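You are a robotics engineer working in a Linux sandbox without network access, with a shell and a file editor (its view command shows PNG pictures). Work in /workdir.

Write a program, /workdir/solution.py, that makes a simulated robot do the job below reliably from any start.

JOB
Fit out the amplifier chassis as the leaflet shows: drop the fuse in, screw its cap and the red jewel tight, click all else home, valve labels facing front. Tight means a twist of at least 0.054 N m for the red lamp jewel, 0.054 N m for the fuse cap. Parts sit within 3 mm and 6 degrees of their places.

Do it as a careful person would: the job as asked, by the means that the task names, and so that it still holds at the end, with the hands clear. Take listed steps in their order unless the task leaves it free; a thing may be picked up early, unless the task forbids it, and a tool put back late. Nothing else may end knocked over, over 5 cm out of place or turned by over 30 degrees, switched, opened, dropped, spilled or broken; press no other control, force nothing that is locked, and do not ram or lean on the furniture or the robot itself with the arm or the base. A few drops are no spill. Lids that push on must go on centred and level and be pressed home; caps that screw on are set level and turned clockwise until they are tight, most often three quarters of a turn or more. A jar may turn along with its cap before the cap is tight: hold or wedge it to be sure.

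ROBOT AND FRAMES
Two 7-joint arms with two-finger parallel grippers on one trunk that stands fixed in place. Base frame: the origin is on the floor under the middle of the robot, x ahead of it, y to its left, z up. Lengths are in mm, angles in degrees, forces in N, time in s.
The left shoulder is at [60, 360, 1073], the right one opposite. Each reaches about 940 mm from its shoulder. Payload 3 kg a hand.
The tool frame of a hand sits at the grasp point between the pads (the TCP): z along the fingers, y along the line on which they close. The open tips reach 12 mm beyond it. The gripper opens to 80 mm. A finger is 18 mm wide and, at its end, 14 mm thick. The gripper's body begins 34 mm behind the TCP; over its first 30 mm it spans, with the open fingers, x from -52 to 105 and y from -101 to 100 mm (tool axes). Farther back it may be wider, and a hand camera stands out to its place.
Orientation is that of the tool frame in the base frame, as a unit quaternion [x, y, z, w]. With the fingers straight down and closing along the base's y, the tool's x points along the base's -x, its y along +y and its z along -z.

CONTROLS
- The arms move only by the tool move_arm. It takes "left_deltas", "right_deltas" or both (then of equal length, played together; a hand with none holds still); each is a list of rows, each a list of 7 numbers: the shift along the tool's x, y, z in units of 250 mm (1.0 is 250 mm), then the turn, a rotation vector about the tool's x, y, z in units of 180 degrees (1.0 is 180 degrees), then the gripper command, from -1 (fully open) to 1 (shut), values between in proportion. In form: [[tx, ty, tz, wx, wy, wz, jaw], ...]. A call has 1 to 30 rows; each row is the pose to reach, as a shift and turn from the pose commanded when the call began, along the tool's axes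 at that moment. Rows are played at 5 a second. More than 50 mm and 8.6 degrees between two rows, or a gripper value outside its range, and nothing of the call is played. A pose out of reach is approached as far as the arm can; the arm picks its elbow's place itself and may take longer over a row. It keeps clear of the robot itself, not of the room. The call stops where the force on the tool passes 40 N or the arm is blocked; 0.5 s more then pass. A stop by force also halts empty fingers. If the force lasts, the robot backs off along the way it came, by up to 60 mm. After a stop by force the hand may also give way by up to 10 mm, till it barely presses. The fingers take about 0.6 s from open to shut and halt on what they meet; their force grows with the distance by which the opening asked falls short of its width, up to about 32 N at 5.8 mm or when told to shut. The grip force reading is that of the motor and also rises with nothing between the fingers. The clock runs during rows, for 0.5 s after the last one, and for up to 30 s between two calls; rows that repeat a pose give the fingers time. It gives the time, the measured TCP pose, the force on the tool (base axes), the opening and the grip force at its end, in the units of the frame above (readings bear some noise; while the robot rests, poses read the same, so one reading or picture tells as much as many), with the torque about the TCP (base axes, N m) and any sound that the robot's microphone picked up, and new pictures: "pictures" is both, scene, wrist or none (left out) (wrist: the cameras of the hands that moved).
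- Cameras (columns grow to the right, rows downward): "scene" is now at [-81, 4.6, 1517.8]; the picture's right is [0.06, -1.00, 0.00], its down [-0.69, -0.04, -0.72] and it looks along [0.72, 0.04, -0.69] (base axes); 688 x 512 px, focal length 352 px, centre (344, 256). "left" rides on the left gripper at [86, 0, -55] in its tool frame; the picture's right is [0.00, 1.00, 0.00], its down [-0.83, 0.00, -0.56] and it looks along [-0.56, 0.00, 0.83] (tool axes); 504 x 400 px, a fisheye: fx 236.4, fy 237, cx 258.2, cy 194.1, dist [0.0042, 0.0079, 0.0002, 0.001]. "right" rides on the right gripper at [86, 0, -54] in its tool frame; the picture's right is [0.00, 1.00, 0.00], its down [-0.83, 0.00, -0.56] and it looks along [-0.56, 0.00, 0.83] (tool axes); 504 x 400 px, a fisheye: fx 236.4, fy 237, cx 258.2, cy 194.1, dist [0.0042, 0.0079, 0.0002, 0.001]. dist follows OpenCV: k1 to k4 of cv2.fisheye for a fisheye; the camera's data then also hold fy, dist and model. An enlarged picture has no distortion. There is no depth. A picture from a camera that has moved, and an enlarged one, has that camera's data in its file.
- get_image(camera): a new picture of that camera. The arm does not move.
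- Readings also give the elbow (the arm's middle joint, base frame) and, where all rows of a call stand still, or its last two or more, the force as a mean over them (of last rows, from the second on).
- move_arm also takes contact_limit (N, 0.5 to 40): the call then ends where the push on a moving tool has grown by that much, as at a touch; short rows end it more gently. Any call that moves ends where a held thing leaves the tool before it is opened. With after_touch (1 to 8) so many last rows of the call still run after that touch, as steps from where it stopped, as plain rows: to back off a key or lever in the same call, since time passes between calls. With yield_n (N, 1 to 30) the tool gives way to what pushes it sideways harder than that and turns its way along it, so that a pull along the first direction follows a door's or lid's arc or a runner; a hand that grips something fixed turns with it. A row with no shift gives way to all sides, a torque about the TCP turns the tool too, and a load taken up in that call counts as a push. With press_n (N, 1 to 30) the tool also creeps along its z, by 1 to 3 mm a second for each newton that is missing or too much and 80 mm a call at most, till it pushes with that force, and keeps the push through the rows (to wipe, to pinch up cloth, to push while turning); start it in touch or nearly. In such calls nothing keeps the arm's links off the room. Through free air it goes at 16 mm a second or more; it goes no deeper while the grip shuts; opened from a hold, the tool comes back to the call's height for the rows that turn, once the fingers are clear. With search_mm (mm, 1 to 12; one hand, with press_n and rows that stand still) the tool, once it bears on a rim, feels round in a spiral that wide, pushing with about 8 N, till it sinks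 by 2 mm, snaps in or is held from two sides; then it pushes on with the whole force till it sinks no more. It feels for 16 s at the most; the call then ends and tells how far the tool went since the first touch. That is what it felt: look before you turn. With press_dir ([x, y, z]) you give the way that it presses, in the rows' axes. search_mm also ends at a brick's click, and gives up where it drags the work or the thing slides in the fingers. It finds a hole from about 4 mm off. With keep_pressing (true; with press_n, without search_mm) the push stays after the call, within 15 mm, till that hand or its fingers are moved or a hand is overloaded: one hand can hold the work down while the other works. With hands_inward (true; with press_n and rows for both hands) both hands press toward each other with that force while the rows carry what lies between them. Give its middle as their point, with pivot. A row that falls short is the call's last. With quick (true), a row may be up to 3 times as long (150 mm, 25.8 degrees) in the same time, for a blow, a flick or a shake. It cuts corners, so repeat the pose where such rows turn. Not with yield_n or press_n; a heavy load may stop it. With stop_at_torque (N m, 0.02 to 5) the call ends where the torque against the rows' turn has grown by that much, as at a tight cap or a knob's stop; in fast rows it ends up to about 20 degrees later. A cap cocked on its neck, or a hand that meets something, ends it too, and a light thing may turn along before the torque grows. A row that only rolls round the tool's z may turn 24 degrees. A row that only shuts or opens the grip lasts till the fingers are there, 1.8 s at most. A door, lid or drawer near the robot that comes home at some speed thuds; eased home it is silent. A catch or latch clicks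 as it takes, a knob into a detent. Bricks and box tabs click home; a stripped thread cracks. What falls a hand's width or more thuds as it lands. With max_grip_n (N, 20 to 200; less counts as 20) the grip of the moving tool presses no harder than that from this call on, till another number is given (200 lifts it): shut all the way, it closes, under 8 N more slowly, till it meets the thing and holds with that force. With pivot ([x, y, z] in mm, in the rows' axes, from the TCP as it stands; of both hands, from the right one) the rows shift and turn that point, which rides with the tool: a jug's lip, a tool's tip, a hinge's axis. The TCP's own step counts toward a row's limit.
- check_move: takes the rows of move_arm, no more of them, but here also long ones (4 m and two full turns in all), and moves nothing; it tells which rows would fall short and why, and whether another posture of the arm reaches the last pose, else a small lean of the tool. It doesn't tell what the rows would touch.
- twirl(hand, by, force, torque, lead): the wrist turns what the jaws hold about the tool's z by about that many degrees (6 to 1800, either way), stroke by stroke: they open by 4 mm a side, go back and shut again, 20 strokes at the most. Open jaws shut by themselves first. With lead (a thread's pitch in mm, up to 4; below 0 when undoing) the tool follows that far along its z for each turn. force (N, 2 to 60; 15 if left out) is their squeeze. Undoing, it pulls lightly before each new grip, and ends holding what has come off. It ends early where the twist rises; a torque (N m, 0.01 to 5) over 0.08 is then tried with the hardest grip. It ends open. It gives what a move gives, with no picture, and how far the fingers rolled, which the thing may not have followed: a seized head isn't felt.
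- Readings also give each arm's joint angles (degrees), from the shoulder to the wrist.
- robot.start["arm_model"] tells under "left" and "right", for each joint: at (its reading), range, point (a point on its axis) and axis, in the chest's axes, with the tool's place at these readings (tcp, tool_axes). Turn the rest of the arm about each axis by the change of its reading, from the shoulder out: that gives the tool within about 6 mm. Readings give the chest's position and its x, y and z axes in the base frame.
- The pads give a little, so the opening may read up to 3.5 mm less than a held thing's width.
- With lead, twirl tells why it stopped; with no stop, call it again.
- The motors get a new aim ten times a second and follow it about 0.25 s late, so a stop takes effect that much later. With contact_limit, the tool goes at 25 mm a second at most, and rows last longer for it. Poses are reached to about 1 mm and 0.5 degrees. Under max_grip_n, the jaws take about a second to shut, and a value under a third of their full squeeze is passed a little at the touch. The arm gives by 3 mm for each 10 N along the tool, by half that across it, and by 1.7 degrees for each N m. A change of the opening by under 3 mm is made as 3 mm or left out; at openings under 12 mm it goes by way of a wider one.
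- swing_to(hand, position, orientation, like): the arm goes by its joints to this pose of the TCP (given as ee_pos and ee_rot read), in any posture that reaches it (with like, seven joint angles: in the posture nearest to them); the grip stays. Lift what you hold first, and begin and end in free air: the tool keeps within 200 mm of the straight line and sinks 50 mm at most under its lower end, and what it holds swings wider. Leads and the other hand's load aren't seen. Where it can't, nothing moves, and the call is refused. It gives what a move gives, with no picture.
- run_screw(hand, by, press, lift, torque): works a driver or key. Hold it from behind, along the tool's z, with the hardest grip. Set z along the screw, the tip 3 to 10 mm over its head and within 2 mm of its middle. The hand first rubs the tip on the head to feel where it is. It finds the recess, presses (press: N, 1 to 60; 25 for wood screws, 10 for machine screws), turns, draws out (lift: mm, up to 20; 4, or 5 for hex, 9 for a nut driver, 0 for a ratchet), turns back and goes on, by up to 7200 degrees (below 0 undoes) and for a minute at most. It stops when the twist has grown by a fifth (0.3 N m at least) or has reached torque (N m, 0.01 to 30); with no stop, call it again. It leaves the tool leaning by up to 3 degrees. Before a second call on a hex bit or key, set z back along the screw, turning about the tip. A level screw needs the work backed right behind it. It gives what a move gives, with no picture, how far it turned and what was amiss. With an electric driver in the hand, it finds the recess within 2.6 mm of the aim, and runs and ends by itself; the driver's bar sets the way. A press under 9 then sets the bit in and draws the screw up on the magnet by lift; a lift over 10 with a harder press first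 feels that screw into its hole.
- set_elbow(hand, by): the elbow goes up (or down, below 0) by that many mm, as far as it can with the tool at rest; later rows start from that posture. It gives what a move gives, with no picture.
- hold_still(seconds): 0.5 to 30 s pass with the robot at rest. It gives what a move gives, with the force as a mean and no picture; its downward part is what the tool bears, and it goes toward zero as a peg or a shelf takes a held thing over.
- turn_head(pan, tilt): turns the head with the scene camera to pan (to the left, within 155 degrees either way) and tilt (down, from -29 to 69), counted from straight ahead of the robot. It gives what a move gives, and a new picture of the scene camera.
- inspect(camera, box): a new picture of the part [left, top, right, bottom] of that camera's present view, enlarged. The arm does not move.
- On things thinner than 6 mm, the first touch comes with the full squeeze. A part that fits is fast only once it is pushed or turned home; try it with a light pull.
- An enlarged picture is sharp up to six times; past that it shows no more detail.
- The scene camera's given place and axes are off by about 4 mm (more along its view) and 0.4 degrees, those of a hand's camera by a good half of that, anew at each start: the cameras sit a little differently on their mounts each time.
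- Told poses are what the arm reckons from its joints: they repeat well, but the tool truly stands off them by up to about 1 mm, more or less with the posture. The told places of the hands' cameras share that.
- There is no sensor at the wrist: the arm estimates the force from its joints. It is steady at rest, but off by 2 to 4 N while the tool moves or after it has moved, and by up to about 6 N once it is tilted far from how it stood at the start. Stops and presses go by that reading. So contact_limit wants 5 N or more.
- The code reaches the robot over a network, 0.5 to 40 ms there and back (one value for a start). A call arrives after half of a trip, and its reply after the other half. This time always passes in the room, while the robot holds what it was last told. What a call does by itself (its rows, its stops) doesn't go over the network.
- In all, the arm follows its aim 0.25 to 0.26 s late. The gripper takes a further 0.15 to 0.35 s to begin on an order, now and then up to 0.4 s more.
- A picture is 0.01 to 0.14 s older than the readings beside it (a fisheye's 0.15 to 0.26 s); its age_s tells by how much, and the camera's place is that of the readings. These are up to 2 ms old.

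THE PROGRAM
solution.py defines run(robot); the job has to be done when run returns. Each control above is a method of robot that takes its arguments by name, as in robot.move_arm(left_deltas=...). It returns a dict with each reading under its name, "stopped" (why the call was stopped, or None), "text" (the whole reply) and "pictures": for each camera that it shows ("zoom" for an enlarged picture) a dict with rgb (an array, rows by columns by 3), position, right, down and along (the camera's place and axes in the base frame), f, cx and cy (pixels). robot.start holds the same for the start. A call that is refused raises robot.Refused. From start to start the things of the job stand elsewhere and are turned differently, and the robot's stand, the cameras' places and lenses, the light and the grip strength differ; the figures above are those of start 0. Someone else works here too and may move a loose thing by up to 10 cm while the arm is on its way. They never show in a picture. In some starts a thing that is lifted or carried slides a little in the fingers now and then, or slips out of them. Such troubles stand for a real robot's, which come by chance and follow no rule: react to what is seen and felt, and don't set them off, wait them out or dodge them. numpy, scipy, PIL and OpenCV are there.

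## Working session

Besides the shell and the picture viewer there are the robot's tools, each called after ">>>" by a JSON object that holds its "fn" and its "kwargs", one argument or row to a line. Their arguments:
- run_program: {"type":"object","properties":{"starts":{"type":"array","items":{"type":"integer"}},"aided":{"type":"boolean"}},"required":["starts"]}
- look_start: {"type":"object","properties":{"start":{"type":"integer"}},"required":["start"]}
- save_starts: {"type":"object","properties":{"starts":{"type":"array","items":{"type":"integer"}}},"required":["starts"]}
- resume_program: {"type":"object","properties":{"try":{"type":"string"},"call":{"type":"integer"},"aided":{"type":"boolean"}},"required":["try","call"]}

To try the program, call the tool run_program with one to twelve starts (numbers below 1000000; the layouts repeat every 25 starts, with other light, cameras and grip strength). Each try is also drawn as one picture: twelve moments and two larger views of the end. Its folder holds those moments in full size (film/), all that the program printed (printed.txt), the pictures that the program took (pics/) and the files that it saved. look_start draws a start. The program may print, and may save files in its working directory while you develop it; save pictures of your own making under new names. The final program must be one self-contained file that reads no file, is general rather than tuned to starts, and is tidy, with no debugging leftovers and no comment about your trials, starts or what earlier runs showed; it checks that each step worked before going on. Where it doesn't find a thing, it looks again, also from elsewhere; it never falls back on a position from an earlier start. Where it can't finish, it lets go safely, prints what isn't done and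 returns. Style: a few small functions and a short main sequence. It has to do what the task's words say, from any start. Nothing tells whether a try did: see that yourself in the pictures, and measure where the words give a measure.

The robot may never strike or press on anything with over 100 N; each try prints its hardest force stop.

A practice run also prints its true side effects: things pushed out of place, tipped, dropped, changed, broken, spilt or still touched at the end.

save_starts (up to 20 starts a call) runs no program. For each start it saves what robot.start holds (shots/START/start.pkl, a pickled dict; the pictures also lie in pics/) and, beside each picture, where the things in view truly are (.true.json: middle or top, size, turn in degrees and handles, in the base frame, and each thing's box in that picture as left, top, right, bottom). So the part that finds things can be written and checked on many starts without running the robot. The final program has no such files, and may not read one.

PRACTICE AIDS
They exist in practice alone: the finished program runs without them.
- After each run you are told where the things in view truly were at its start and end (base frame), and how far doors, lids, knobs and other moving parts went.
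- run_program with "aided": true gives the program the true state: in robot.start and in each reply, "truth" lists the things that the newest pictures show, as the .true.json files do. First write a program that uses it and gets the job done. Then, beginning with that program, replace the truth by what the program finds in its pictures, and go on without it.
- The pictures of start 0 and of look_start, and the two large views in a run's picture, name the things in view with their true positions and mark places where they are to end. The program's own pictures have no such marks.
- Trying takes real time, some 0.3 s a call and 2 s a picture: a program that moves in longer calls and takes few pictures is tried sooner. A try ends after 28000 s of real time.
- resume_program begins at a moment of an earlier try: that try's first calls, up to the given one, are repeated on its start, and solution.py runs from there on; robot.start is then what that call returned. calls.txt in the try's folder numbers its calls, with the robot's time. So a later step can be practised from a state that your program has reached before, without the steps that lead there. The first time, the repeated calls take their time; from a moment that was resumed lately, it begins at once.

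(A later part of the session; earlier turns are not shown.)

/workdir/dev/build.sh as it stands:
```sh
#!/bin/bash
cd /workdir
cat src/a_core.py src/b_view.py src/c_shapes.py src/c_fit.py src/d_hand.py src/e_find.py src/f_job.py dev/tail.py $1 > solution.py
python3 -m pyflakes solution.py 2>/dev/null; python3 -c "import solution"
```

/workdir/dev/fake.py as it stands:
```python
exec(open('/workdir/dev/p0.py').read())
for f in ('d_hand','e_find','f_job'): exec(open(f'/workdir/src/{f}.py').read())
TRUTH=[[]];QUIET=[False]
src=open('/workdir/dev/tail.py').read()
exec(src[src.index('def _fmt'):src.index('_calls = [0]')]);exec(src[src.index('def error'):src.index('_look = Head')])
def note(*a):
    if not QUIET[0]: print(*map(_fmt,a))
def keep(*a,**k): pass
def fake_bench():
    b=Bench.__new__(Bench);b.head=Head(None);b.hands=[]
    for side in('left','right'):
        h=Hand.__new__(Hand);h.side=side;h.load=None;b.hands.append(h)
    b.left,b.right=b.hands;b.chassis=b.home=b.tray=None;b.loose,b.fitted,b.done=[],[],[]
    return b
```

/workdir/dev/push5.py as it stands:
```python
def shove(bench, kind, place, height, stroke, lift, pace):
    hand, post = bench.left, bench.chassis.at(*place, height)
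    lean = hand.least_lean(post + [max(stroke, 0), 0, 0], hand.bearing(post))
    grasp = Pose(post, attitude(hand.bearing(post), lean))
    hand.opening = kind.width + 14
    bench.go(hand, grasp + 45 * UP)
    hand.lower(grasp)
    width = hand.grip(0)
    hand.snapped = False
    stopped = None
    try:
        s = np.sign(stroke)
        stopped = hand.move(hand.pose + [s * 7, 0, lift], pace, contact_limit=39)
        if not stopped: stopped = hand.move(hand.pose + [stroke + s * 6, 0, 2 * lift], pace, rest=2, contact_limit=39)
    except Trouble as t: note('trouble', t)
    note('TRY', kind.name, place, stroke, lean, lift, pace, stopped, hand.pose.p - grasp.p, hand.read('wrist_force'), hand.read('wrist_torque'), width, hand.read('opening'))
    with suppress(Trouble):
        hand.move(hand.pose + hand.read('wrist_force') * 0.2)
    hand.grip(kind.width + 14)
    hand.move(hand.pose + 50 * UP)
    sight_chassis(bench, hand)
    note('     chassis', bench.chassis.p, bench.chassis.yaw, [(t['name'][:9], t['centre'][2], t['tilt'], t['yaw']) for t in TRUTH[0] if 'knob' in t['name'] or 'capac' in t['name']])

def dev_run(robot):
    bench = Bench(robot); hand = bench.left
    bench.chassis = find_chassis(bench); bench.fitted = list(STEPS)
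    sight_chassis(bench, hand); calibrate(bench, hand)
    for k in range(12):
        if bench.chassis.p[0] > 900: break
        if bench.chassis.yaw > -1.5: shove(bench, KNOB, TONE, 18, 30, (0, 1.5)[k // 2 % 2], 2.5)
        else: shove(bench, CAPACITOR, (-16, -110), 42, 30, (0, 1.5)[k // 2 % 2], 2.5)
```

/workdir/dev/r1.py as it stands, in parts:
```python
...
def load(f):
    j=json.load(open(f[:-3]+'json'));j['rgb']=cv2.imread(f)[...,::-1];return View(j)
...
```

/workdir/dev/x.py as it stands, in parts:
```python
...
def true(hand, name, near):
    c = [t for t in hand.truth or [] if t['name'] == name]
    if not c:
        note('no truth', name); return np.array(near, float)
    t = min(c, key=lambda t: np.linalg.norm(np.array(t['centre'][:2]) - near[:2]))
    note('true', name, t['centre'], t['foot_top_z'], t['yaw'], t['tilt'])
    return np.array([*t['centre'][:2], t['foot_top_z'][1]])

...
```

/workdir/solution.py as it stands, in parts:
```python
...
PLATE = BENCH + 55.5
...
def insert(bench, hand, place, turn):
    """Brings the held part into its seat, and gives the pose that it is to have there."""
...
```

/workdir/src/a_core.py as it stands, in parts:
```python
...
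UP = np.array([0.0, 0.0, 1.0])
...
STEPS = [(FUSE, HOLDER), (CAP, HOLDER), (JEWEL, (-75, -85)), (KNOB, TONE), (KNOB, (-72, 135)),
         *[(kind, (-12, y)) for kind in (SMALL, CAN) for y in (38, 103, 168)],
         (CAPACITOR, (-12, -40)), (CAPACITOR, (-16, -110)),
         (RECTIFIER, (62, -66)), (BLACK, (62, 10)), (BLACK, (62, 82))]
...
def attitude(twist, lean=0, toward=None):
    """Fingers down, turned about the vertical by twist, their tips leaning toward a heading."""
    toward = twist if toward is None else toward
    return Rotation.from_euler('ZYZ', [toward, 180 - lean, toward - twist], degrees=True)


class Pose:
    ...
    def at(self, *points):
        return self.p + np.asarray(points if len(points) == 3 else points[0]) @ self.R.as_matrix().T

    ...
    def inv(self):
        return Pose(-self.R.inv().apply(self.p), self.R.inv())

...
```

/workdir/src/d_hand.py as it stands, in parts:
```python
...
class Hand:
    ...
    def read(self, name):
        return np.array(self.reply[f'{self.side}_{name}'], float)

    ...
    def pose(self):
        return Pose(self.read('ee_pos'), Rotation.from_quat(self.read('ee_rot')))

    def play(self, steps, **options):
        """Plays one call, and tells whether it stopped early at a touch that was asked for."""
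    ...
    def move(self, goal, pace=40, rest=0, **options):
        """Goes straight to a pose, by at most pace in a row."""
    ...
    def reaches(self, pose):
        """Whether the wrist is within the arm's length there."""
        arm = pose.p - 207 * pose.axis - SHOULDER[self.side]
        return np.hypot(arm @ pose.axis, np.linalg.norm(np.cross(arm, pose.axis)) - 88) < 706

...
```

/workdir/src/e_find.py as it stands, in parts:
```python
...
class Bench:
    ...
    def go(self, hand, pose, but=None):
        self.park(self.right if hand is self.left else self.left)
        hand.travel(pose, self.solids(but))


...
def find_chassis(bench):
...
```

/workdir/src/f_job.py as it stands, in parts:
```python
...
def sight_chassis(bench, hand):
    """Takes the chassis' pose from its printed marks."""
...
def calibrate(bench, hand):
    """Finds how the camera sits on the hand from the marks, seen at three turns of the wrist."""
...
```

```bash
cd /workdir && python3 - <<'EOF'
s=open('dev/push5.py').read()
s=s.replace("    sight_chassis(bench, hand)\n    for k in range(12):","    sight_chassis(bench, hand); calibrate(bench, hand)\n    for k in range(12):")
open('dev/push5.py','w').write(s)
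EOF
dev/build.sh dev/push5.py
```

```text
(no output)
```

>>> {"fn": "resume_program", "kwargs": {
  "try": "022_start5",
  "call": 809,
  "aided": true
}}

```text
start 5: the program ran to its end; ended at 1480 s after 162 calls; force stops 3, the hardest at 42 N; side effects: kit capacitor is still touched; picture: runs/034_start5/film.png
truly, at the start (base frame, mm): small valve middle [728.0, 590.0, 776.0], turned -92.0 degrees; small valve middle [726.0, 528.0, 776.0], turned -92.0 degrees; small valve middle [724.0, 466.0, 776.0], turned -92.0 degrees; black based valve middle [813.0, 587.0, 802.0], turned -92.0 degrees; black based valve middle [811.0, 525.0, 802.0], turned -92.0 degrees; rectifier valve middle [809.0, 463.0, 808.0], turned -92.0 degrees; screening can middle [776.0, -125.0, 776.0], turned -91.0 degrees; screening can middle [775.0, -189.0, 776.0], turned -91.0 degrees; screening can middle [773.0, -253.0, 776.0], turned -91.0 degrees; blue smoothing capacitor middle [842.0, -150.0, 777.0], turned -91.0 degrees; blue smoothing capacitor middle [841.0, -230.0, 777.0], turned -91.0 degrees; amplifier knob middle [683.0, -119.0, 754.0], turned -91.0 degrees; amplifier knob middle [727.0, -166.0, 754.0], turned -91.0 degrees; red lamp jewel middle [679.0, -191.0, 758.0], turned -91.0 degrees; fuse cap middle [726.0, -218.0, 758.0], turned -91.0 degrees; chassis parts tray middle [767.0, -189.0, 749.0], turned -91.0 degrees
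truly, at the end (base frame, mm): black based valve middle [942.0, 238.0, 850.0], turned -92.0 degrees; black based valve middle [938.0, 166.0, 850.0], turned -95.0 degrees; rectifier valve middle [935.0, 90.0, 857.0], turned -90.0 degrees; screening can middle [866.0, 197.0, 827.0], turned -127.0 degrees; screening can middle [869.0, 262.0, 827.0], turned -94.0 degrees; screening can middle [872.0, 327.0, 827.0], turned -94.0 degrees; blue smoothing capacitor middle [862.0, 119.0, 827.0], turned -94.0 degrees; blue smoothing capacitor middle [864.0, 44.0, 831.0], turned -93.0 degrees; amplifier knob middle [807.0, 230.0, 807.0], turned -84.0 degrees; amplifier knob middle [810.0, 297.0, 806.0], turned -62.0 degrees; red lamp jewel middle [797.0, 77.0, 810.0], turned -94.0 degrees; fuse cap middle [800.0, -6.0, 819.0], turned -93.0 degrees; amplifier chassis middle [876.0, 159.0, 803.0], turned -93.0 degrees; chassis parts tray middle [767.0, -189.0, 749.0], turned -91.0 degrees; right lead tray middle [881.0, 144.0, 541.0], turned 89.0 degrees; amplifier leaflet middle [1220.0, 230.0, 873.0], turned -90.0 degrees
CRASH se Trouble(stopped)
<run_path>.Trouble: stopped in row 1 (left hand): the force on the tool passed its limit at 40 N (the readings are from after the stop); the commanded pose is now the measured one
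```

```bash
cd /workdir && cut -c1-260 $(ls -d runs/*_start5 | tail -1)/notes.txt | sed 's/(the readings are from after the stop)//; s/move_arm stopped//' | head -80
```

```text
#6 scene chassis 0.56 [743.2 166.8 795.5] 0.80 [742.3 170.1 795.5]
#20 calibrated left 3 [-2.7 1.7 5.7 -0.4 -0.2 -0.1 -1.7 -5.9 0] [737 174.5 795.5] 0.93
#30    >  in row 4 (left hand): the force on the tool passed its limit at 41 N 
#30 TRY amplifier knob (-72 68) 30 0 0 2.50 True [5.8 1.2 -0.4] [10.9 -1.3 0.5] [0.1 0.3 0] [25.7] [25.4]
#36      chassis [741.3 174.4 795.5] 0.08 ((blue smoo 827.00 0 -91.00) (blue smoo 827.00 0 -91.00) (amplifier 806.00 0 -86.00) (amplifier 806.00 0 -59.00))
#46    >  in row 6 (left hand): the force on the tool passed its limit at 42 N 
#46 TRY amplifier knob (-72 68) 30 0 0 2.50 True [7.5 1.1 -0.6] [6.7 0.2 0] [0 -0.1 0.1] [25.4] [25.4]
#53      chassis [746 174.3 795.5] -0.80 ((blue smoo 827.00 0 -92.00) (blue smoo 827.00 0 -92.00) (amplifier 806.00 0 -84.00) (amplifier 806.00 0 -60.00))
#61 TRY amplifier knob (-72 68) 30 0 1.50 2.50 False [34.6 4.7 0.1] [-22.8 9.5 1.3] [-0.2 0.2 0.1] [25.4] [25.4]
#68      chassis [772.9 171.9 795.5] -6.47 ((blue smoo 827.00 0 -97.00) (blue smoo 827.00 0 -97.00) (amplifier 806.00 0 -84.00) (amplifier 806.00 0 -66.00))
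#78 TRY blue smoothing capacitor (-16 -110) 30 0 1.50 2.50 False [34.6 -7.4 2.4] [-26.5 -3.5 2.2] [-0.5 -0.1 0.5] [34.7] [35]
#86      chassis [789.3 168.3 795.5] -2.43 ((blue smoo 827.00 0 -93.00) (blue smoo 830.00 11 -96.00) (amplifier 806.00 0 -80.00) (amplifier 806.00 0 -62.00))
#94    > move_arm heard: pop
#94 TRY blue smoothing capacitor (-16 -110) 30 2 0 2.50 False [35.2 -6.3 3.4] [-29.8 -1.5 13.4] [-0.2 0.3 0.1] [34.4] [35]
#103      chassis [803 165.6 795.5] 1.31 ((blue smoo 827.00 0 -90.00) (blue smoo 833.00 29 -95.00) (amplifier 806.00 0 -76.00) (amplifier 806.00 0 -58.00))
#113 TRY amplifier knob (-72 68) 30 0 0 2.50 False [33.5 3 -0.7] [-30.5 8.6 8.3] [-0.2 0 0.1] [25.7] [25.4]
#119      chassis [826.7 163.4 795.5] -3.47 ((blue smoo 827.00 0 -95.00) (blue smoo 833.00 30 -100.00) (amplifier 806.00 0 -84.00) (amplifier 806.00 0 -63.00))
#128 TRY blue smoothing capacitor (-16 -110) 30 12 1.50 2.50 False [36.5 -4.6 5.3] [-24.7 -2.2 5.1] [-0.1 0.3 0.1] [33.5] [33.8]
#137      chassis [848.6 159.4 795.5] 2.13 ((blue smoo 827.00 0 -89.00) (blue smoo 829.00 43 -96.00) (amplifier 806.00 0 -78.00) (amplifier 806.00 0 -57.00))
#145    > move_arm heard: pop
#145 TRY amplifier knob (-72 68) 30 0 1.50 2.50 False [36 4.6 1.1] [-25.4 8.8 2.8] [0.2 0.3 -0.1] [25.7] [25.4]
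#153      chassis [875.7 157.9 795.5] -2.94 ((blue smoo 827.00 0 -94.00) (blue smoo 826.00 60 -114.00) (amplifier 807.00 0 -84.00) (amplifier 806.00 0 -62.00))
#162    >  in row 1 (left hand): the force on the tool passed its limit at 40 N 
#162 Traceback (most recent call last):
  File "solution.py", line 1159, in run
    try: (globals().get('dev_run') or _run)(_Spy(robot))
         ~~~~~~~~~~~~~~~~~~~~~~~~~~~~~~~~~~^^^^^^^^^^^^^
  File "solution.py", line 1194, in dev_run
    else: shove(bench, CAPACITOR, (-16, -110), 42, 30, (0, 1.5)[k // 2 % 2], 2.5)
          ~~~~~^^^^^^^^^^^^^^^^^^^^^^^^^^^^^^^^^^^^^^^^^^^^^^^^^^^^^^^^^^^^^^^^^^
  File "solution.py", line 1171, in shove
    width = hand.grip(0)
  File "solution.py", line 526, in grip
    self.play([Pose()] * 3)
    ~~~~~~~~~^^^^^^^^^^^^^^
  File "solution.py", line 489, in play
    raise Trouble(stopped)
<run_path>.Trouble: stopped in row 1 (left hand): the force on the tool passed its limit at 40 N ; the commanded pose is now the measured one

#162 real time 377.61 cpu 6.50
```

```bash
cd /workdir && for r in 024 025 026 027 028 029; do echo == $r; cat runs/${r}_start*/notes.txt | grep -v "chassis\|real time" | sed 's/(the readings are from after the stop)//; s/move_arm stopped//; s/(left hand): the force on the tool passed its limit//' | cut -c1-130 | awk '/> /{printf "%s ", $0; next}{print}' | sed 's/  */ /g' | head -34; done | cut -c1-170 | head -150
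```

```text
== 024
#11 back [-182.7 5.4 0] 0.88
#16 > in row 20 at 40 N #16 pushed 165 26.38 25 [-2.5 -1.8 0.2] [-1.9 -0.5 0.8]
#21 back [-182.4 5 0] 0.77
#24 > in row 20 at 60 N #24 pushed 165 25.83 25 [0.6 -1.7 -1.4] [-1.4 0.9 -0.4]
#29 back [-182.1 5.3 0] 0.61
#34 pushed 165 25.03 25 [-21.8 1.4 3] [31.6 1.1 4.1]
#38 back [-161.7 5.8 0] -4.63
#42 > in row 22 at 45 N #42 pushed -120 41.01 25 [-0.1 -2 0.3] [0.3 -0.4 0.8]
#45 back [-161.8 5.2 0] -4.43
#49 > in row 23 at 40 N #49 pushed -120 40.01 25 [-0.4 0.3 1] [0.5 -0.4 0.5]
#52 back [-161.6 5.6 0] -4.40
#54 > in row 23 at 52 N #54 pushed -120 39.87 25 [-2.3 -0.5 -0.3] [1.2 -1.4 0.5]
#59 back [-160.7 5.1 0] -4.26
#63 pushed -120 39.17 25 [1.9 -1 0] [1.1 0.5 1.6]
#67 back [-159.5 4.9 0] -3.88
#72 pushed -120 37.31 25 [-32.6 -3.2 4.8] [42.2 -2.4 6.5]
#78 back [-129.3 4 0] 2.88
#82 pushed 165 36.29 25 [-0.3 0.2 -1.1] [0.5 0.3 1.6]
#87 back [-126.9 4.7 0] 2.32
#90 > in row 19 at 40 N #90 pushed 165 33.51 25 [0.5 0.3 0.8] [-2.7 0 0.6]
#94 back [-126.9 4.8 0] 2.23
#98 > in row 21 at 40 N #98 pushed 165 33.09 25 [-0.7 -0.5 0] [-2.2 0.6 0.5]
#103 back [-126.3 4.8 0] 2.10
#107 > in row 24 at 42 N #107 pushed 165 32.41 25 [-2.1 -1 -0.1] [3.7 1.7 1.8]
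#112 back [-122.8 5.2 0] 1.12
#114 > in row 20 at 52 N #114 pushed 165 27.57 25 [-0.9 0.6 -0.1] [-1.7 0.9 1.8]
#118 back [-122.5 5.3 0] 0.94
#122 > in row 21 at 40 N #122 pushed 165 26.67 25 [-0.9 0 -0.8] [-0.7 1 1.1]
#127 back [-121.7 5.7 0] 0.67
#132 pushed 165 25.33 25 [-16.8 2.8 4.6] [33.9 1.6 5.8]
#136 back [-99.8 5.9 0] -4.88
#140 > in row 22 at 50 N #140 pushed -120 42.26 25 [-0.9 0.5 0.9] [0.4 -0.5 0.9]
#145 back [-100.2 5.6 0] -4.67
#149 > in row 23 at 45 N #149 pushed -120 41.24 25 [-2.3 1.3 1.5] [1.7 -1.2 1.2]
== 025
#16 TRY 195 25 0 [-120.7 194.2 -13.6] [0.4 0 -0.9]
#17 step 1 [0.1 0.1 0] [-6.4 -2.5 2.4] [1.3 -0.6 2.8]
#18 step 2 [0.1 0.1 0] [-11.7 -3 3.9] [1.1 -0.2 3.1]
#19 step 3 [0.1 0.1 0.1] [-17.5 -2.2 5.2] [1.4 0.1 3.9]
#20 step 4 [0.2 0.1 0.1] [-22.8 -3.1 5.9] [1.3 0.3 4.4]
#21 step 5 [2.6 -0.5 -2.6] [-16.5 -1.3 0.6] [0.9 2.5 1.9]
#22 step 6 [4.7 0 -2.9] [-17.7 -1.1 -0.6] [-0.5 2.5 1.1]
#23 step 7 [7.8 -0.1 -2.1] [-16.8 -0.7 -1.3] [-0.9 3.7 0.6]
#24 step 8 [8.7 0.5 -2.7] [-17.7 -0.9 -1.4] [-0.1 4.4 0.3]
#25 step 9 [11.1 0.2 -2.9] [-19.1 0.6 0.4] [-2.1 2.9 -1]
#26 step 10 [13.5 0.2 -3.2] [-17.7 -0.4 0.3] [0.5 0.1 0.2]
#27 step 11 [15.6 0.5 -2.9] [-18.1 -1 0.1] [1.9 1.3 -0.5]
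#28 step 12 [17.7 0.9 -2.8] [-19 0.1 -0.3] [1 2 -0.7]
#29 > in row 3 at 40 N #29 Traceback (most recent call last):
 File "solution.py", line 1159, in run
 try: (globals().get('dev_run') or _run)(_Spy(robot))
 ~~~~~~~~~~~~~~~~~~~~~~~~~~~~~~~~~~^^^^^^^^^^^^^
 File "solution.py", line 1181, in dev_run
 hand.move(hand.pose + [-30, 0, 0], 10)
 ~~~~~~~~~^^^^^^^^^^^^^^^^^^^^^^^^^^^^^
 File "solution.py", line 500, in move
 touched = self.play([way.share(s) for s in shares + [1] * (rest * last)], **options)
 File "solution.py", line 489, in play
 raise Trouble(stopped)
<run_path>.Trouble: stopped in row 3 at 40 N ; the commanded pose is now the measured one

== 026
#16 TRY 180 25 0 1.60 False [24.1 0.2 -3.1] [-21.6 -0.5 0.1] [16.4]
#17 back [-3.1 -0.1 -0.3] [16.7]
#27 TRY -110 25 0 1.60 False [20.6 -2.7 -4.4] [-26.6 -1.1 -0.3] [16.4]
#28 > in row 3 at 75 N #28 back [20.5 0.2 -0.1] [16.7]
#38 TRY 180 25 0 4 True [18 0.5 -3.7] [3 -1.2 -0.4] [16.7]
#39 back [-17.4 -0 -3.8] [16.7]
#46 TRY -110 25 0 4 True [3.8 -2 -4.1] [0.7 -0.4 0.5] [16.7]
#47 back [-31.2 -2.1 -4.4] [16.7]
#57 > in row 7 at 40 N #57 TRY 180 25 0.30 2.50 True [-1.3 -0.4 0.6] [0.9 0.3 0.1] [16.7]
#58 back [-36.1 -0.4 1.3] [16.7]
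#65 TRY -110 25 0.30 2.50 False [21.1 -3.1 6.1] [-25.8 0 0.2] [16.4]
#66 back [-2.3 0.9 8.6] [16.7]
#76 TRY 180 25 0 2.50 False [24.6 -0 -3.1] [-19.9 0.1 0.3] [16.4]
#77 back [-2.2 -0.2 -0.1] [16.7]
#85 TRY -190 25 0 2.50 False [23.7 -2.8 -2.8] [-19.8 -1 -1.1] [16.4]
#86 back [-3.2 0.3 -0.3] [16.7]
== 027
#15 > in row 7 at 40 N #15 TRY 185 -30 True [-0.9 0.7 1.1] [-4.1 -0.2 2.5]
#22 > in row 10 at 46 N #22 TRY 185 -30 True [5.3 3.7 2.4] [-2.6 -0.7 2]
#33 > in row 9 at 40 N #33 TRY -190 30 True [2.9 -0.5 0.8] [-2.7 -0.1 0.9]
#43 > in row 11 at 40 N #43 TRY -190 30 True [9 -4.8 2.5] [-3.6 2.1 2.2]
#55 > in row 6 at 40 N #55 TRY 185 -30 True [-1.8 0.8 0.7] [-1.9 -0.8 1.9]
#66 > in row 7 at 43 N #66 TRY 185 -30 True [-0.2 1.2 0.8] [-5.1 -1.2 2.4]
#76 > in row 8 at 40 N #76 TRY 185 30 True [0.8 -0.5 1.9] [0.6 0.3 0.8]
#86 > in row 8 at 46 N #86 TRY 185 30 True [1.9 -0 1.7] [-4 -0.2 1]
#96 > in row 8 at 40 N #96 TRY -190 -30 True [1.1 0.6 0.4] [-1.7 0.2 -0.4]
#108 > in row 9 at 40 N #108 TRY -190 -30 True [4.7 -0.2 1] [-2.7 -0.3 0.4]
#119 > in row 7 at 52 N #119 TRY 185 30 True [0.8 1 0.6] [-3.8 -0.6 1.3]
#129 > in row 10 at 42 N #129 TRY 185 30 True [5.9 0.6 2.7] [-3.1 0.6 0.2]
#140 > in row 8 at 40 N #140 TRY -190 -30 True [1.4 -0.2 0.4] [-1.9 0.5 1.9]
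#153 TRY -190 -30 True [2.5 -0.7 1] [0.8 0.7 0.2]
#166 > in row 9 at 40 N #166 TRY -190 30 True [3.8 -1.8 0.9] [-2.1 1.5 1.1]
#177 > in row 7 at 46 N #177 TRY 185 30 True [-0.5 -0.4 -0.2] [-2 -0.4 0.1]
#188 TRY -190 -30 True [3 0.1 -0.6] [0.4 0.2 -0.2]
#201 > in row 8 at 52 N #201 TRY 185 -30 True [3 1.7 2] [-3.2 -2 2.6]
#209 > in row 8 at 40 N #209 TRY -190 30 True [1.7 -1.4 0.8] [-1.2 0.5 1.7]
#219 > in row 12 at 41 N #219 TRY -190 30 True [9.2 -4.3 2.7] [-3.9 1.4 1.9]
== 028
#17 TRY yield 185 False [10.9 -0.8 -3.5] [-19.5 -0.3 0.5]
#30 > in row 13 at 47 N #30 TRY yield -198 True [6.2 -1 4.1] [-1.3 -0.9 0]
#44 > in row 9 at 40 N #44 TRY lift -198 True [1.6 -2.5 6.3] [1.3 0.1 -0.9]
#57 TRY lift 185 False [12.4 0.7 10.7] [-18.2 -2.2 0.1]
#70 TRY press -198 False [8.2 -2 1] [-20.1 -0.3 -0.5]
#82 TRY press -198 False [7.9 -3 4.5] [-22.3 0.1 4.7]
#103 TRY steps 185 False [11.3 0.4 -1.9] [-18 0.9 -0.2]
#104 > in row 6 at 40 N #122 TRY steps -198 False [10 -2.4 -4.1] [-21.5 -0.4 0.6]
#137 > in row 21 at 40 N #137 TRY slow -198 True [0.8 -0.1 -0.5] [1 -0.3 0.4]
#150 > in row 21 at 40 N #150 TRY slow -198 True [2.3 -1.3 1.3] [1 -0.6 0.2]
#164 TRY upright -198 False [10.7 -4.4 1.5] [-27.7 -4.6 10]
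#175 > in row 7 at 40 N #175 TRY upright 185 True [-0.3 0.5 0.8] [-0.7 -1.5 1.5]
#186 TRY yield 185 False [11.8 0.4 0.4] [-21.1 -0.1 0.3]
#200 > in row 11 at 42 N #200 TRY yield -198 True [4.2 -1.5 0] [-0.2 -0.9 0.4]
#214 > in row 9 at 40 N #214 TRY lift -198 True [1.6 -0.8 6.5] [0.3 -0.3 -0.8]
#227 > in row 8 at 40 N #227 TRY lift -198 True [1.4 -1.1 5.6] [0.2 0.2 0.2]
#238 TRY press 185 False [6 -0.6 1.1] [-20 -0.8 -0.2]
#250 > in row 5 at 50 N #250 TRY press -198 True [2.5 -1.7 2] [-2.3 0.3 0.7]
#268 > in row 2 at 40 N #268 TRY steps -198 True [0.8 -0.6 0.5] [-3.6 0.5 3.9]
#288 > in row 3 at 48 N #288 TRY steps -198 True [4 -1.5 1.5] [-3.2 0.1 2.1]
#300 TRY slow 185 False [11.2 0.5 -3.7] [-22.1 0.4 -0.1]
#312 TRY slow -198 False [10.5 -2.6 -3.4] [-19.9 0 0.6]
#327 TRY upright -198 False [10.5 -5.1 1.1] [-24.4 -5 8.7]
#341 TRY upright 185 True [6.7 0.8 0.7] [2 -1.1 0.2]
== 029
#16 TRY 185 -30 0 0
#17 [-1.8 0.7 0.2] [-0.4 0.1 0.6] [-0.2 0 0]
#18 [-1.7 0.7 0.3] [-5.3 1 1.2] [-0.2 0 0.1]
#19 [-1.6 0.8 0.4] [-10.9 0.2 2.5] [-0.2 0 0.2]
#20 [-1.4 0.8 0.5] [-15.7 -0.4 4.4] [-0.1 -0.1 0.3]
#21 [-1.3 1 0.6] [-21.1 -1.1 6.2] [-0.1 -0.1 0.4]
#22 > in row 2 at 40 N #22 [-1.2 2 0.7] [0.1 -0.2 0.2] [0.1 0.1 0]
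#30 TRY -190 30 0 0
#31 [-1.6 0.4 0.2] [0 -2.1 -0.1] [0.2 -0 0.2]
#32 [0.9 -0.2 0.3] [-0.6 -0.2 -0.5] [0 -0.1 -0]
#33 [1.2 -0.4 0.4] [-2.4 -0.1 -1.1] [-0 -0.1 -0.1]
#34 [1.3 -0.5 0.5] [-7.3 1.3 -0.1] [-0.1 -0.1 -0.2]
#35 [1.4 -0.5 0.5] [-12.7 2.8 3.3] [-0.1 -0.1 -0.2]
#36 [1.7 -0.8 0.7] [-21.8 6.1 5.1] [-0.1 -0.2 -0.3]
#37 > in row 2 at 40 N #37 [3.1 -1.3 1.7] [-2.7 0 0.4] [0.1 0.1 0.1]
#47 TRY 185 -30 1 0
#48 [-2.2 0.3 1.9] [-0.2 -1 -1.3] [0 -0.2 0]
#49 [-1.6 0.3 2.5] [-5.1 0.5 -3.6] [-0.1 -0.1 0.1]
#50 [-1.4 0.5 2.7] [-8.7 -0.2 -6.7] [-0.1 0.1 -0]
#51 [-1.3 0.5 2.9] [-13.5 -0.1 -9.7] [-0.2 0.1 0.2]
#52 [0.5 2.2 6.3] [-14.6 0.3 -7.6] [-0.1 0.1 0.4]
#53 [3.4 3.7 10.9] [-13.8 2.2 -3.2] [0.1 0.2 0.2]
#54 [4.7 3.7 12.1] [-16.8 4 -4] [0 0.2 0.3]
#55 [6.3 4.1 14.3] [-20.1 5.4 -2.5] [-0.1 0 0.2]
```

```bash
cd /workdir && cat > dev/push6.py <<'EOF'

def dev_run(robot):
    bench = Bench(robot); hand = bench.left
    bench.chassis = find_chassis(bench); bench.fitted = list(STEPS)
    sight_chassis(bench, hand); calibrate(bench, hand)
    variants = [(7, 3), (5, 12), (9, 0), (7, 8)]
    for k in range(16):
        if bench.chassis.p[0] > 915: break
        y = 197 if bench.chassis.yaw > 0 else -199
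        first, rest = variants[k // 2 % 4]
        point = bench.chassis.at(-105, y, -24)
        poses = [Pose(point, attitude(bench.chassis.yaw - 90, lean, bench.chassis.yaw)) * Pose([0, 40, -12]) for lean in range(26, 60, 2)]
        touch = next(p for p in poses if hand.reaches(p + [35, 0, 30]))
        hand.opening = 80
        bench.go(hand, touch + [-10, 0, 0])
        hand.move(touch + [-1, 0, -1], 3)
        start = hand.pose
        way = [[d, 0, np.interp(d, [0, 8, 32], [0, first + 1, first + 1 + rest])] for d in np.arange(2, 33, 2)]
        stopped = hand.play([start.inv() * (start + w) for w in way + way[-1:] * 2], contact_limit=38)
        note('TRY', y, first, rest, touch.axis, stopped, hand.pose.p - touch.p, hand.read('wrist_force'), hand.read('opening'))
        with suppress(Trouble):
            hand.move(hand.pose + [-12, 0, -6], 1.5)
        with suppress(Trouble):
            hand.move(hand.pose + [-8, 0, 0], 5)
        hand.move(hand.pose + 50 * UP)
        sight_chassis(bench, hand)
        note('     chassis', bench.chassis.p, bench.chassis.yaw)
EOF
dev/build.sh dev/push6.py
```

```text
(no output)
```

>>> {"fn": "resume_program", "kwargs": {
  "try": "022_start5",
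  "call": 809,
  "aided": true
}}

```text
start 5: the program ran to its end; ended at 1591 s after 241 calls; force stops 12, the hardest at 59 N; side effects: kit chassis was pushed out of place; picture: runs/035_start5/film.png
truly, at the start (base frame, mm): small valve middle [728.0, 590.0, 776.0], turned -92.0 degrees; small valve middle [726.0, 528.0, 776.0], turned -92.0 degrees; small valve middle [724.0, 466.0, 776.0], turned -92.0 degrees; black based valve middle [813.0, 587.0, 802.0], turned -92.0 degrees; black based valve middle [811.0, 525.0, 802.0], turned -92.0 degrees; rectifier valve middle [809.0, 463.0, 808.0], turned -92.0 degrees; screening can middle [776.0, -125.0, 776.0], turned -91.0 degrees; screening can middle [775.0, -189.0, 776.0], turned -91.0 degrees; screening can middle [773.0, -253.0, 776.0], turned -91.0 degrees; blue smoothing capacitor middle [842.0, -150.0, 777.0], turned -91.0 degrees; blue smoothing capacitor middle [841.0, -230.0, 777.0], turned -91.0 degrees; amplifier knob middle [683.0, -119.0, 754.0], turned -91.0 degrees; amplifier knob middle [727.0, -166.0, 754.0], turned -91.0 degrees; red lamp jewel middle [679.0, -191.0, 758.0], turned -91.0 degrees; fuse cap middle [726.0, -218.0, 758.0], turned -91.0 degrees; chassis parts tray middle [767.0, -189.0, 749.0], turned -91.0 degrees
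truly, at the end (base frame, mm): small valve middle [839.0, 277.0, 824.0], turned -89.0 degrees; black based valve middle [913.0, 257.0, 850.0], turned -89.0 degrees; black based valve middle [913.0, 185.0, 850.0], turned -93.0 degrees; rectifier valve middle [914.0, 109.0, 857.0], turned -87.0 degrees; screening can middle [839.0, 212.0, 827.0], turned -124.0 degrees; screening can middle [839.0, 277.0, 827.0], turned -91.0 degrees; screening can middle [839.0, 342.0, 827.0], turned -91.0 degrees; blue smoothing capacitor middle [840.0, 134.0, 827.0], turned -91.0 degrees; blue smoothing capacitor middle [836.0, 64.0, 827.0], turned -91.0 degrees; amplifier knob middle [779.0, 242.0, 806.0], turned -91.0 degrees; amplifier knob middle [779.0, 309.0, 806.0], turned -59.0 degrees; red lamp jewel middle [777.0, 89.0, 810.0], turned -91.0 degrees; fuse cap middle [784.0, 6.0, 819.0], turned -90.0 degrees; amplifier chassis middle [851.0, 174.0, 803.0], turned -90.0 degrees; valve stand middle [771.0, 526.0, 751.0], turned -92.0 degrees; right lead tray middle [881.0, 144.0, 541.0], turned 89.0 degrees
```

```bash
cd /workdir && cut -c1-200 $(ls -d runs/*_start5 | tail -1)/notes.txt | sed 's/(the readings are from after the stop)//; s/move_arm stopped//' | head -80
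```

```text
#6 scene chassis 0.56 [743.2 166.8 795.5] 0.80 [742.3 170.1 795.5]
#21 calibrated left 3 [-2.2 0.8 5.5 -0.6 -0.3 0.1 -2.3 -5.9 -0.2] [736.6 174.5 795.5] 0.75
#27 TRY 197 7 3 [0.4 0 -0.9] False [20.9 0.7 9.9] [-24.1 2.8 4.2] [80]
#35      chassis [747.9 174.8 795.5] -2.21
#42    >  in row 15 (left hand): the force on the tool passed its limit at 59 N 
#42 TRY -199 7 3 [0.4 -0 -0.9] True [16 -5.2 8] [-3.7 0.4 2.3] [80]
#51      chassis [754.5 173.5 795.5] -0.16
#58 TRY -199 5 12 [0.4 -0 -0.9] False [22.5 -3.8 15.3] [-18.9 -2.8 -2.2] [80]
#65      chassis [764.5 171.9 795.5] 2.70
#71    >  in row 15 (left hand): the force on the tool passed its limit at 40 N 
#71 TRY 197 5 12 [0.4 0 -0.9] True [18.7 0.4 11.5] [1.3 -1.6 -1.1] [80]
#78      chassis [774.3 173.4 795.5] -0.02
#83 TRY -199 9 0 [0.4 -0 -0.9] False [21.6 -5.3 10.5] [-22.8 -2.3 5.9] [80]
#92      chassis [783.2 172.4 795.5] 2.74
#97    >  in row 12 (left hand): the force on the tool passed its limit at 40 N 
#97 TRY 197 9 0 [0.4 0 -0.9] True [10.9 0.7 7.3] [-0.3 -1.3 0.1] [80]
#105      chassis [788.8 173.5 795.5] 1.22
#111    >  in row 11 (left hand): the force on the tool passed its limit at 40 N 
#111 TRY 197 7 8 [0.4 0 -0.9] True [9.7 0.8 6.8] [-0.7 -1 -0.4] [80]
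#119      chassis [794 174.6 795.5] -0.15
#125    >  in row 15 (left hand): the force on the tool passed its limit at 40 N 
#125 TRY -199 7 8 [0.4 -0 -0.9] True [17.1 -4.8 11.7] [0 0.5 0.3] [80]
#133      chassis [801.2 173.4 795.5] 1.98
#139    >  in row 12 (left hand): the force on the tool passed its limit at 40 N 
#139 TRY 197 7 3 [0.4 0 -0.9] True [11.7 1.3 7] [-2.3 -0.9 0.3] [80]
#147      chassis [807.2 174.4 795.5] 0.34
#153    >  in row 13 (left hand): the force on the tool passed its limit at 40 N 
#153 TRY 197 7 3 [0.4 0 -0.9] True [14.2 0.4 7.7] [-0.8 -0.4 -0.1] [80]
#161      chassis [814.3 175.2 795.5] -1.80
#168    >  in row 14 (left hand): the force on the tool passed its limit at 40 N 
#168 TRY -199 5 12 [0.4 -0 -0.9] True [16.4 -3.9 10.3] [-0.5 0.2 -0.4] [80]
#175      chassis [821.3 173.3 795.5] 0.21
#181    >  in row 14 (left hand): the force on the tool passed its limit at 40 N 
#181 TRY 197 5 12 [0.4 0 -0.9] True [16.4 0.6 10.7] [-0.8 -1 0.2] [80]
#189      chassis [829.9 174.5 795.5] -2.24
#196    >  in row 12 (left hand): the force on the tool passed its limit at 40 N 
#196 TRY -199 9 0 [0.4 -0 -0.9] True [12.2 -2.9 7.8] [-0.9 0.6 0.4] [80]
#202      chassis [834.6 173.1 795.5] -0.85
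#208 TRY -199 9 0 [0.4 -0 -0.9] False [21.6 -4.9 10.8] [-24.9 -0.1 5.4] [80]
#217      chassis [844 172.2 795.5] 1.89
#221    >  in row 6 (left hand): the force on the tool passed its limit at 40 N 
#221 TRY 197 7 8 [0.4 0 -0.9] True [1.4 0.7 1.2] [1.1 -1.2 0.6] [80]
#228      chassis [844.9 172.9 795.5] 1.70
#234    >  in row 12 (left hand): the force on the tool passed its limit at 40 N 
#234 TRY 197 7 8 [0.4 0 -0.9] True [12.4 0.7 9.9] [-1 -1 1.3] [80]
#241      chassis [851.3 173.9 795.5] -0.15
#241 real time 362.16 cpu 10.77
```

```bash
cd /workdir && cat > dev/push7.py <<'EOF'

def dev_run(robot):
    bench = Bench(robot); hand = bench.left
    bench.chassis = find_chassis(bench); bench.fitted = list(STEPS)
    sight_chassis(bench, hand); calibrate(bench, hand)
    variants = [(2, 3), (4, 3), (2, 12), (1.2, 3)]
    for k in range(16):
        if bench.chassis.p[0] > 915: break
        y = 197 if bench.chassis.yaw > 0 else -199
        pace, rise = variants[k // 2 % 4]
        point = bench.chassis.at(-105, y, -14 - rise / 2)
        poses = [Pose(point, attitude(bench.chassis.yaw - 90, lean, bench.chassis.yaw)) * Pose([0, 33, -12]) for lean in range(26, 60, 2)]
        touch = next(p for p in poses if hand.reaches(p + [35, 0, 30]))
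        hand.opening = 66
        bench.go(hand, touch + [-10, 0, 0])
        hand.move(touch + [-1, 0, 0], 3)
        stopped = hand.move(touch + [30, 0, rise], pace, rest=2, contact_limit=38)
        note('TRY', y, pace, rise, touch.axis, stopped, hand.pose.p - touch.p, hand.read('wrist_force'), hand.read('opening'), hand.read('grip_force'))
        with suppress(Trouble):
            hand.move(hand.pose + [-14, 0, -3], 1.5)
        with suppress(Trouble):
            hand.move(hand.pose + [-6, 0, 0], 5)
        hand.move(hand.pose + 50 * UP)
        sight_chassis(bench, hand)
        note('     chassis', bench.chassis.p, bench.chassis.yaw)
EOF
dev/build.sh dev/push7.py
```

```text
(no output)
```

>>> {"fn": "resume_program", "kwargs": {
  "try": "022_start5",
  "call": 809,
  "aided": true
}}

```text
start 5: the program ran to its end; ended at 1614 s after 243 calls; force stops 4, the hardest at 44 N; side effects: none; picture: runs/036_start5/film.png
truly, at the start (base frame, mm): small valve middle [728.0, 590.0, 776.0], turned -92.0 degrees; small valve middle [726.0, 528.0, 776.0], turned -92.0 degrees; small valve middle [724.0, 466.0, 776.0], turned -92.0 degrees; black based valve middle [813.0, 587.0, 802.0], turned -92.0 degrees; black based valve middle [811.0, 525.0, 802.0], turned -92.0 degrees; rectifier valve middle [809.0, 463.0, 808.0], turned -92.0 degrees; screening can middle [776.0, -125.0, 776.0], turned -91.0 degrees; screening can middle [775.0, -189.0, 776.0], turned -91.0 degrees; screening can middle [773.0, -253.0, 776.0], turned -91.0 degrees; blue smoothing capacitor middle [842.0, -150.0, 777.0], turned -91.0 degrees; blue smoothing capacitor middle [841.0, -230.0, 777.0], turned -91.0 degrees; amplifier knob middle [683.0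, -119.0, 754.0], turned -91.0 degrees; amplifier knob middle [727.0, -166.0, 754.0], turned -91.0 degrees; red lamp jewel middle [679.0, -191.0, 758.0], turned -91.0 degrees; fuse cap middle [726.0, -218.0, 758.0], turned -91.0 degrees; chassis parts tray middle [767.0, -189.0, 749.0], turned -91.0 degrees
truly, at the end (base frame, mm): black based valve middle [943.0, 255.0, 850.0], turned -90.0 degrees; black based valve middle [942.0, 183.0, 850.0], turned -93.0 degrees; rectifier valve middle [941.0, 107.0, 857.0], turned -88.0 degrees; screening can middle [868.0, 212.0, 827.0], turned -125.0 degrees; screening can middle [869.0, 277.0, 827.0], turned -92.0 degrees; screening can middle [870.0, 342.0, 827.0], turned -92.0 degrees; blue smoothing capacitor middle [868.0, 134.0, 827.0], turned -92.0 degrees; blue smoothing capacitor middle [863.0, 64.0, 827.0], turned -92.0 degrees; amplifier knob middle [809.0, 242.0, 806.0], turned -92.0 degrees; amplifier knob middle [810.0, 309.0, 806.0], turned -60.0 degrees; red lamp jewel middle [804.0, 89.0, 810.0], turned -92.0 degrees; fuse cap middle [810.0, 6.0, 819.0], turned -91.0 degrees; amplifier chassis middle [880.0, 174.0, 803.0], turned -91.0 degrees; valve stand middle [771.0, 526.0, 751.0], turned -92.0 degrees; right lead tray middle [881.0, 144.0, 541.0], turned 89.0 degrees
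```

```bash
cd /workdir && cut -c1-200 $(ls -d runs/*_start5 | tail -1)/notes.txt | sed 's/(the readings are from after the stop)//; s/move_arm stopped//' | head -80
```

```text
#6 scene chassis 0.56 [743.2 166.8 795.5] 0.80 [742.3 170.1 795.5]
#20 calibrated left 3 [-3.1 2 5.9 -0.3 -0.1 -0 -2.2 -6 0] [736.8 174.3 795.5] 0.92
#25    >  in row 12 (left hand): the force on the tool passed its limit at 40 N 
#25 TRY 197 2 3 [0.4 0 -0.9] True [8.8 0.4 0.2] [-3.4 -0.5 0.4] [66.3] [1.4]
#32      chassis [741.1 174.4 795.5] -0.24
#39 TRY -199 2 3 [0.4 -0 -0.9] False [19.2 -5.4 1.6] [-21.6 -2.5 2.6] [68.5] [9]
#47      chassis [748.4 173.8 795.5] 2.09
#51    >  in row 6 (left hand): the force on the tool passed its limit at 40 N 
#51 TRY 197 4 3 [0.4 0 -0.9] True [3.4 0.4 -0.8] [-1.8 -0.5 0.2] [66.3] [0.9]
#58      chassis [749.8 174.2 795.5] 1.75
#64 TRY 197 4 3 [0.4 0 -0.9] True [4.9 0 -0.7] [0 0 0.2] [66.3] [0.7]
#71      chassis [752.2 174.3 795.5] 1.09
#75 TRY 197 2 12 [0.4 0 -0.9] False [21.4 1.4 9] [-19.6 2.4 0.1] [68.5] [9.2]
#83      chassis [762.8 175.3 795.5] -1.85
#90 TRY -199 2 12 [0.4 -0 -0.9] False [21.8 -4.7 10.8] [-18.5 -2.4 0.9] [68.2] [8.4]
#97      chassis [772 173.9 795.5] 0.87
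#103 TRY 197 1.20 3 [0.4 0 -0.9] False [29.6 0.6 2.9] [-24.1 2.1 3.4] [68.5] [9.3]
#111      chassis [787.3 173.9 795.5] -3.37
#118 TRY -199 1.20 3 [0.4 -0 -0.9] False [29.7 -3.5 4.5] [-24.5 -6.2 3.7] [68.8] [9.8]
#127      chassis [800.7 173.4 795.5] 0.55
#133 TRY 197 2 3 [0.4 0 -0.9] False [22.9 1.2 1.5] [-21.6 3.2 3] [68.5] [8.8]
#141      chassis [811.8 173.5 795.5] -2.61
#148 TRY -199 2 3 [0.4 -0 -0.9] False [20.3 -5.8 3.2] [-23.6 -0.9 3.8] [68.5] [9.3]
#156      chassis [820.1 172.7 795.5] -0.13
#163    >  in row 8 (left hand): the force on the tool passed its limit at 40 N 
#163 TRY -199 4 3 [0.4 -0 -0.9] True [12.9 -4.5 0] [1.8 -1.1 -0.9] [77.8] [0.1]
#171      chassis [824.7 172.3 795.5] 1.22
#176    >  in row 7 (left hand): the force on the tool passed its limit at 44 N 
#176 TRY 197 4 3 [0.4 0 -0.9] True [10.5 1.3 0.2] [1.1 0.9 0.6] [78.7] [1.4]
#183      chassis [829.5 172.5 795.5] -0.12
#190 TRY -199 2 12 [0.4 -0 -0.9] False [21.9 -5.3 10.3] [-19.8 -3.4 0.1] [68.2] [8.1]
#198      chassis [839.1 171.1 795.5] 2.68
#204 TRY 197 2 12 [0.4 0 -0.9] False [23.6 1.8 10] [-19.9 2.2 0.6] [68.2] [8.9]
#212      chassis [850.9 172 795.5] -0.62
#220 TRY -199 1.20 3 [0.4 -0 -0.9] False [29.5 -2.8 4.2] [-21.1 -7.5 3.1] [68.2] [8.9]
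#229      chassis [864.4 172.3 795.5] 3.40
#236 TRY 197 1.20 3 [0.4 0 -0.9] False [30.1 1.2 3.4] [-22 3.5 3] [68.2] [8.7]
#243      chassis [880 173 795.5] -0.97
#243 real time 444.65 cpu 9.88
```

```bash
cd /workdir && dev/build.sh && cat > dev/s1.py <<'EOF'
import sys; sys.path.insert(0,'.')
from solution import *
import json, glob
class H(Hand):
    def __init__(s, side): s.side=side
for st in range(25):
    T=json.load(open(glob.glob(f'shots/{st}/pics/*scene.true.json')[0]))
    T=T if isinstance(T,list) else T.get('things',T)
    c=[t for t in T if t['name']=='amplifier chassis'][0]
    p=c.get('centre') or c.get('middle')
    ch=Pose([p[0],p[1],PLATE])
    out=[]
    for side,sg in (('left',-1),('right',1)):
        h=H(side)
        for end in (197,-199):
            ok=[l for l in range(26,60,2) if h.reaches(ch*Pose([-105,end,-20],attitude(90*sg,l,0))*Pose([0,-sg*31,-12])+[0,0,10])]
            out.append(ok[0] if ok else None)
    print(st,p[:2],out)
EOF
python3 dev/s1.py
```

```text
Traceback (most recent call last):
  File "/workdir/dev/s1.py", line 9, in <module>
    c=[t for t in T if t['name']=='amplifier chassis'][0]
      ~~~~~~~~~~~~~~~~~~~~~~~~~~~~~~~~~~~~~~~~~~~~~~~~^^^
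IndexError: list index out of range
```

```bash
cd /workdir && sed -i "s/    c=\[t for t in T if t\['name'\]=='amplifier chassis'\]\[0\]/    c=[t for t in T if t['name']=='amplifier chassis']\n    if not c: print(st,'-'); continue\n    c=c[0]/" dev/s1.py && python3 dev/s1.py; head -c 600 shots/0/pics/*scene.true.json
```

```text
0 -
1 -
2 -
3 -
4 -
5 -
6 -
7 -
8 -
9 -
10 -
11 -
12 -
13 -
14 -
15 -
16 -
17 -
18 -
19 -
20 -
21 -
22 -
23 -
24 -
{"time_s": 0.0, "things": [{"name": "small valve", "centre": [686.0, 626.0, 776.0], "size": [21.0, 20.0, 56.0], "yaw": -91.0, "tilt": 0, "foot_top_z": [748.0, 804.0], "box": [150, 244, 162, 258]}, {"name": "small valve", "centre": [685.0, 565.0, 776.0], "size": [21.0, 20.0, 56.0], "yaw": -91.0, "tilt": 0, "foot_top_z": [748.0, 804.0], "box": [170, 245, 180, 259]}, {"name": "small valve", "centre": [683.0, 503.0, 776.0], "size": [21.0, 20.0, 56.0], "yaw": -91.0, "tilt": 0, "foot_top_z": [748.0, 804.0], "box": [190, 246, 201, 259]}, {"name": "black based valve", "centre": [771.0, 625.0, 802.0], 
```

```bash
cd /workdir && python3 - <<'EOF'
import json,glob
print(glob.glob('shots/0/pics/*'))
T=json.load(open(glob.glob('shots/0/pics/*scene.true.json')[0]))['things']
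print([t['name'] for t in T])
EOF
grep -n "chassis" dev/p0.py dev/aid.py dev/fake.py | head
```

```text
['shots/0/pics/000_scene.png', 'shots/0/pics/000_left.json', 'shots/0/pics/000_left.png', 'shots/0/pics/000_scene.json', 'shots/0/pics/000_scene.true.json', 'shots/0/pics/000_right.true.json', 'shots/0/pics/000_right.png', 'shots/0/pics/000_left.true.json', 'shots/0/pics/000_right.json']
['small valve', 'small valve', 'small valve', 'black based valve', 'black based valve', 'rectifier valve', 'screening can', 'screening can', 'screening can', 'blue smoothing capacitor', 'blue smoothing capacitor', 'amplifier knob', 'amplifier knob', 'red lamp jewel', 'fuse cap', 'chassis parts tray']
dev/aid.py:21:    guess = bench.chassis or Pose([860, 200, PLATE], spin(0))
dev/aid.py:23:    if bench.chassis is None: bench.chassis = found[0]
dev/aid.py:24:    c = bench.chassis.p
dev/aid.py:28:        T = [t for t in seen if t['name'] == 'chassis parts tray'][0]
dev/aid.py:32:        if t['name'] == 'chassis parts tray' and not bench.rims:
dev/fake.py:13:    b.left,b.right=b.hands;b.chassis=b.home=b.tray=None;b.loose,b.fitted,b.done=[],[],[]
```

```bash
cd /workdir && cat > dev/s1.py <<'EOF'
import sys; sys.path.insert(0,'.')
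from solution import *
class H(Hand):
    def __init__(s, side): s.side=side
for x in (815,870,900,920,932):
  for y in (150,190,230,270):
    ch=Pose([x,y,PLATE])
    out=[]
    for side,sg in (('left',-1),('right',1)):
        h=H(side)
        for end in (197,-199):
            ok=[l for l in range(26,60,2) if h.reaches(ch*Pose([-105,end,-20],attitude(90*sg,l,0))*Pose([0,-sg*31,-12])+[0,0,10])]
            out.append(ok[0] if ok else None)
    print(x,y,out)
EOF
python3 dev/s1.py
```

```text
815 150 [26, 26, None, 26]
815 190 [26, 26, None, 26]
815 230 [26, 26, None, 26]
815 270 [26, 26, None, 26]
870 150 [26, 26, None, 26]
870 190 [26, 26, None, 26]
870 230 [26, 26, None, 26]
870 270 [26, 26, None, 26]
900 150 [26, 28, None, 26]
900 190 [26, 26, None, 26]
900 230 [26, 26, None, 26]
900 270 [26, 26, None, 34]
920 150 [26, 36, None, 26]
920 190 [26, 28, None, 26]
920 230 [26, 26, None, 32]
920 270 [26, 26, None, 44]
932 150 [26, 42, None, 26]
932 190 [26, 32, None, 28]
932 230 [26, 26, None, 38]
932 270 [26, 26, None, 52]
```

```bash
cd /workdir && grep -h "plan .*valve" runs/022_start*/notes.txt | cut -d' ' -f3- | sort | uniq -c | sort -k2 | head -50; grep -h "plan" runs/022_start*/notes.txt | grep -v valve | cut -d' ' -f2- | awk '{$(NF-4)="";print}' | sort | uniq -c | sort -k3 | head -70
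```

```text
      5 black based valve 0.00 left 0 0 0
      1 black based valve 16.00 left 8 0 0
      6 black based valve 9.60 left 0 -48 -48
      1 rectifier valve 2.72 left 0 0 0
      1 rectifier valve 20.78 left 8 0 0
      1 rectifier valve 3.26 left 0 0 0
      1 rectifier valve 3.56 left 0 0 0
      1 rectifier valve 3.66 left 0 0 0
      1 rectifier valve 3.87 left 0 0 0
     16 small valve 0.00 left 0 0 0
      1 small valve 10.92 left 0 -48 -48
      1 small valve 6.40 left 0 -32 -32
      6 plan amplifier knob  left 0 0 0
      1 plan amplifier knob  left 0 16 0
      1 plan amplifier knob  left 24 -32 0
      1 plan amplifier knob  left 8 -16 0
      4 plan amplifier knob  left 8 0 0
      1 plan blue smoothing capacitor  left 16 -48 0
      3 plan blue smoothing capacitor  right 0 0 0
      2 plan blue smoothing capacitor  right 16 0 0
      1 plan blue smoothing capacitor  right 16 0 16
      1 plan blue smoothing capacitor  right 16 16 0
      1 plan blue smoothing capacitor  right 24 0 0
      1 plan blue smoothing capacitor  right 24 48 0
      1 plan blue smoothing capacitor  right 8 0 0
      1 plan blue smoothing capacitor  right 8 0 32
      1 plan cartridge fuse  left 0 0 0
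      8 plan cartridge fuse  right 0 0 0
      1 plan fuse cap  left 8 0 0
      1 plan fuse cap  right 0 0 0
      4 plan fuse cap  right 8 0 0
      4 plan red lamp jewel  left 0 0 0
      2 plan red lamp jewel  right 0 0 0
      1 plan screening can  left 0 -16 0
     10 plan screening can  left 0 0 0
      1 plan screening can  left 16 -32 0
      2 plan screening can  left 16 0 0
      1 plan screening can  left 24 -16 0
      2 plan screening can  left 8 0 0
      1 plan screening can  left 8 16 0
      1 plan stage amplifier knob  right 0 80 0
      1 plan stage amplifier knob  right 8 0 0
      7 plan stage screening can  right 0 0 0
      1 plan stage screening can  right 0 32 0
      1 plan stage screening can  right 0 48 0
```

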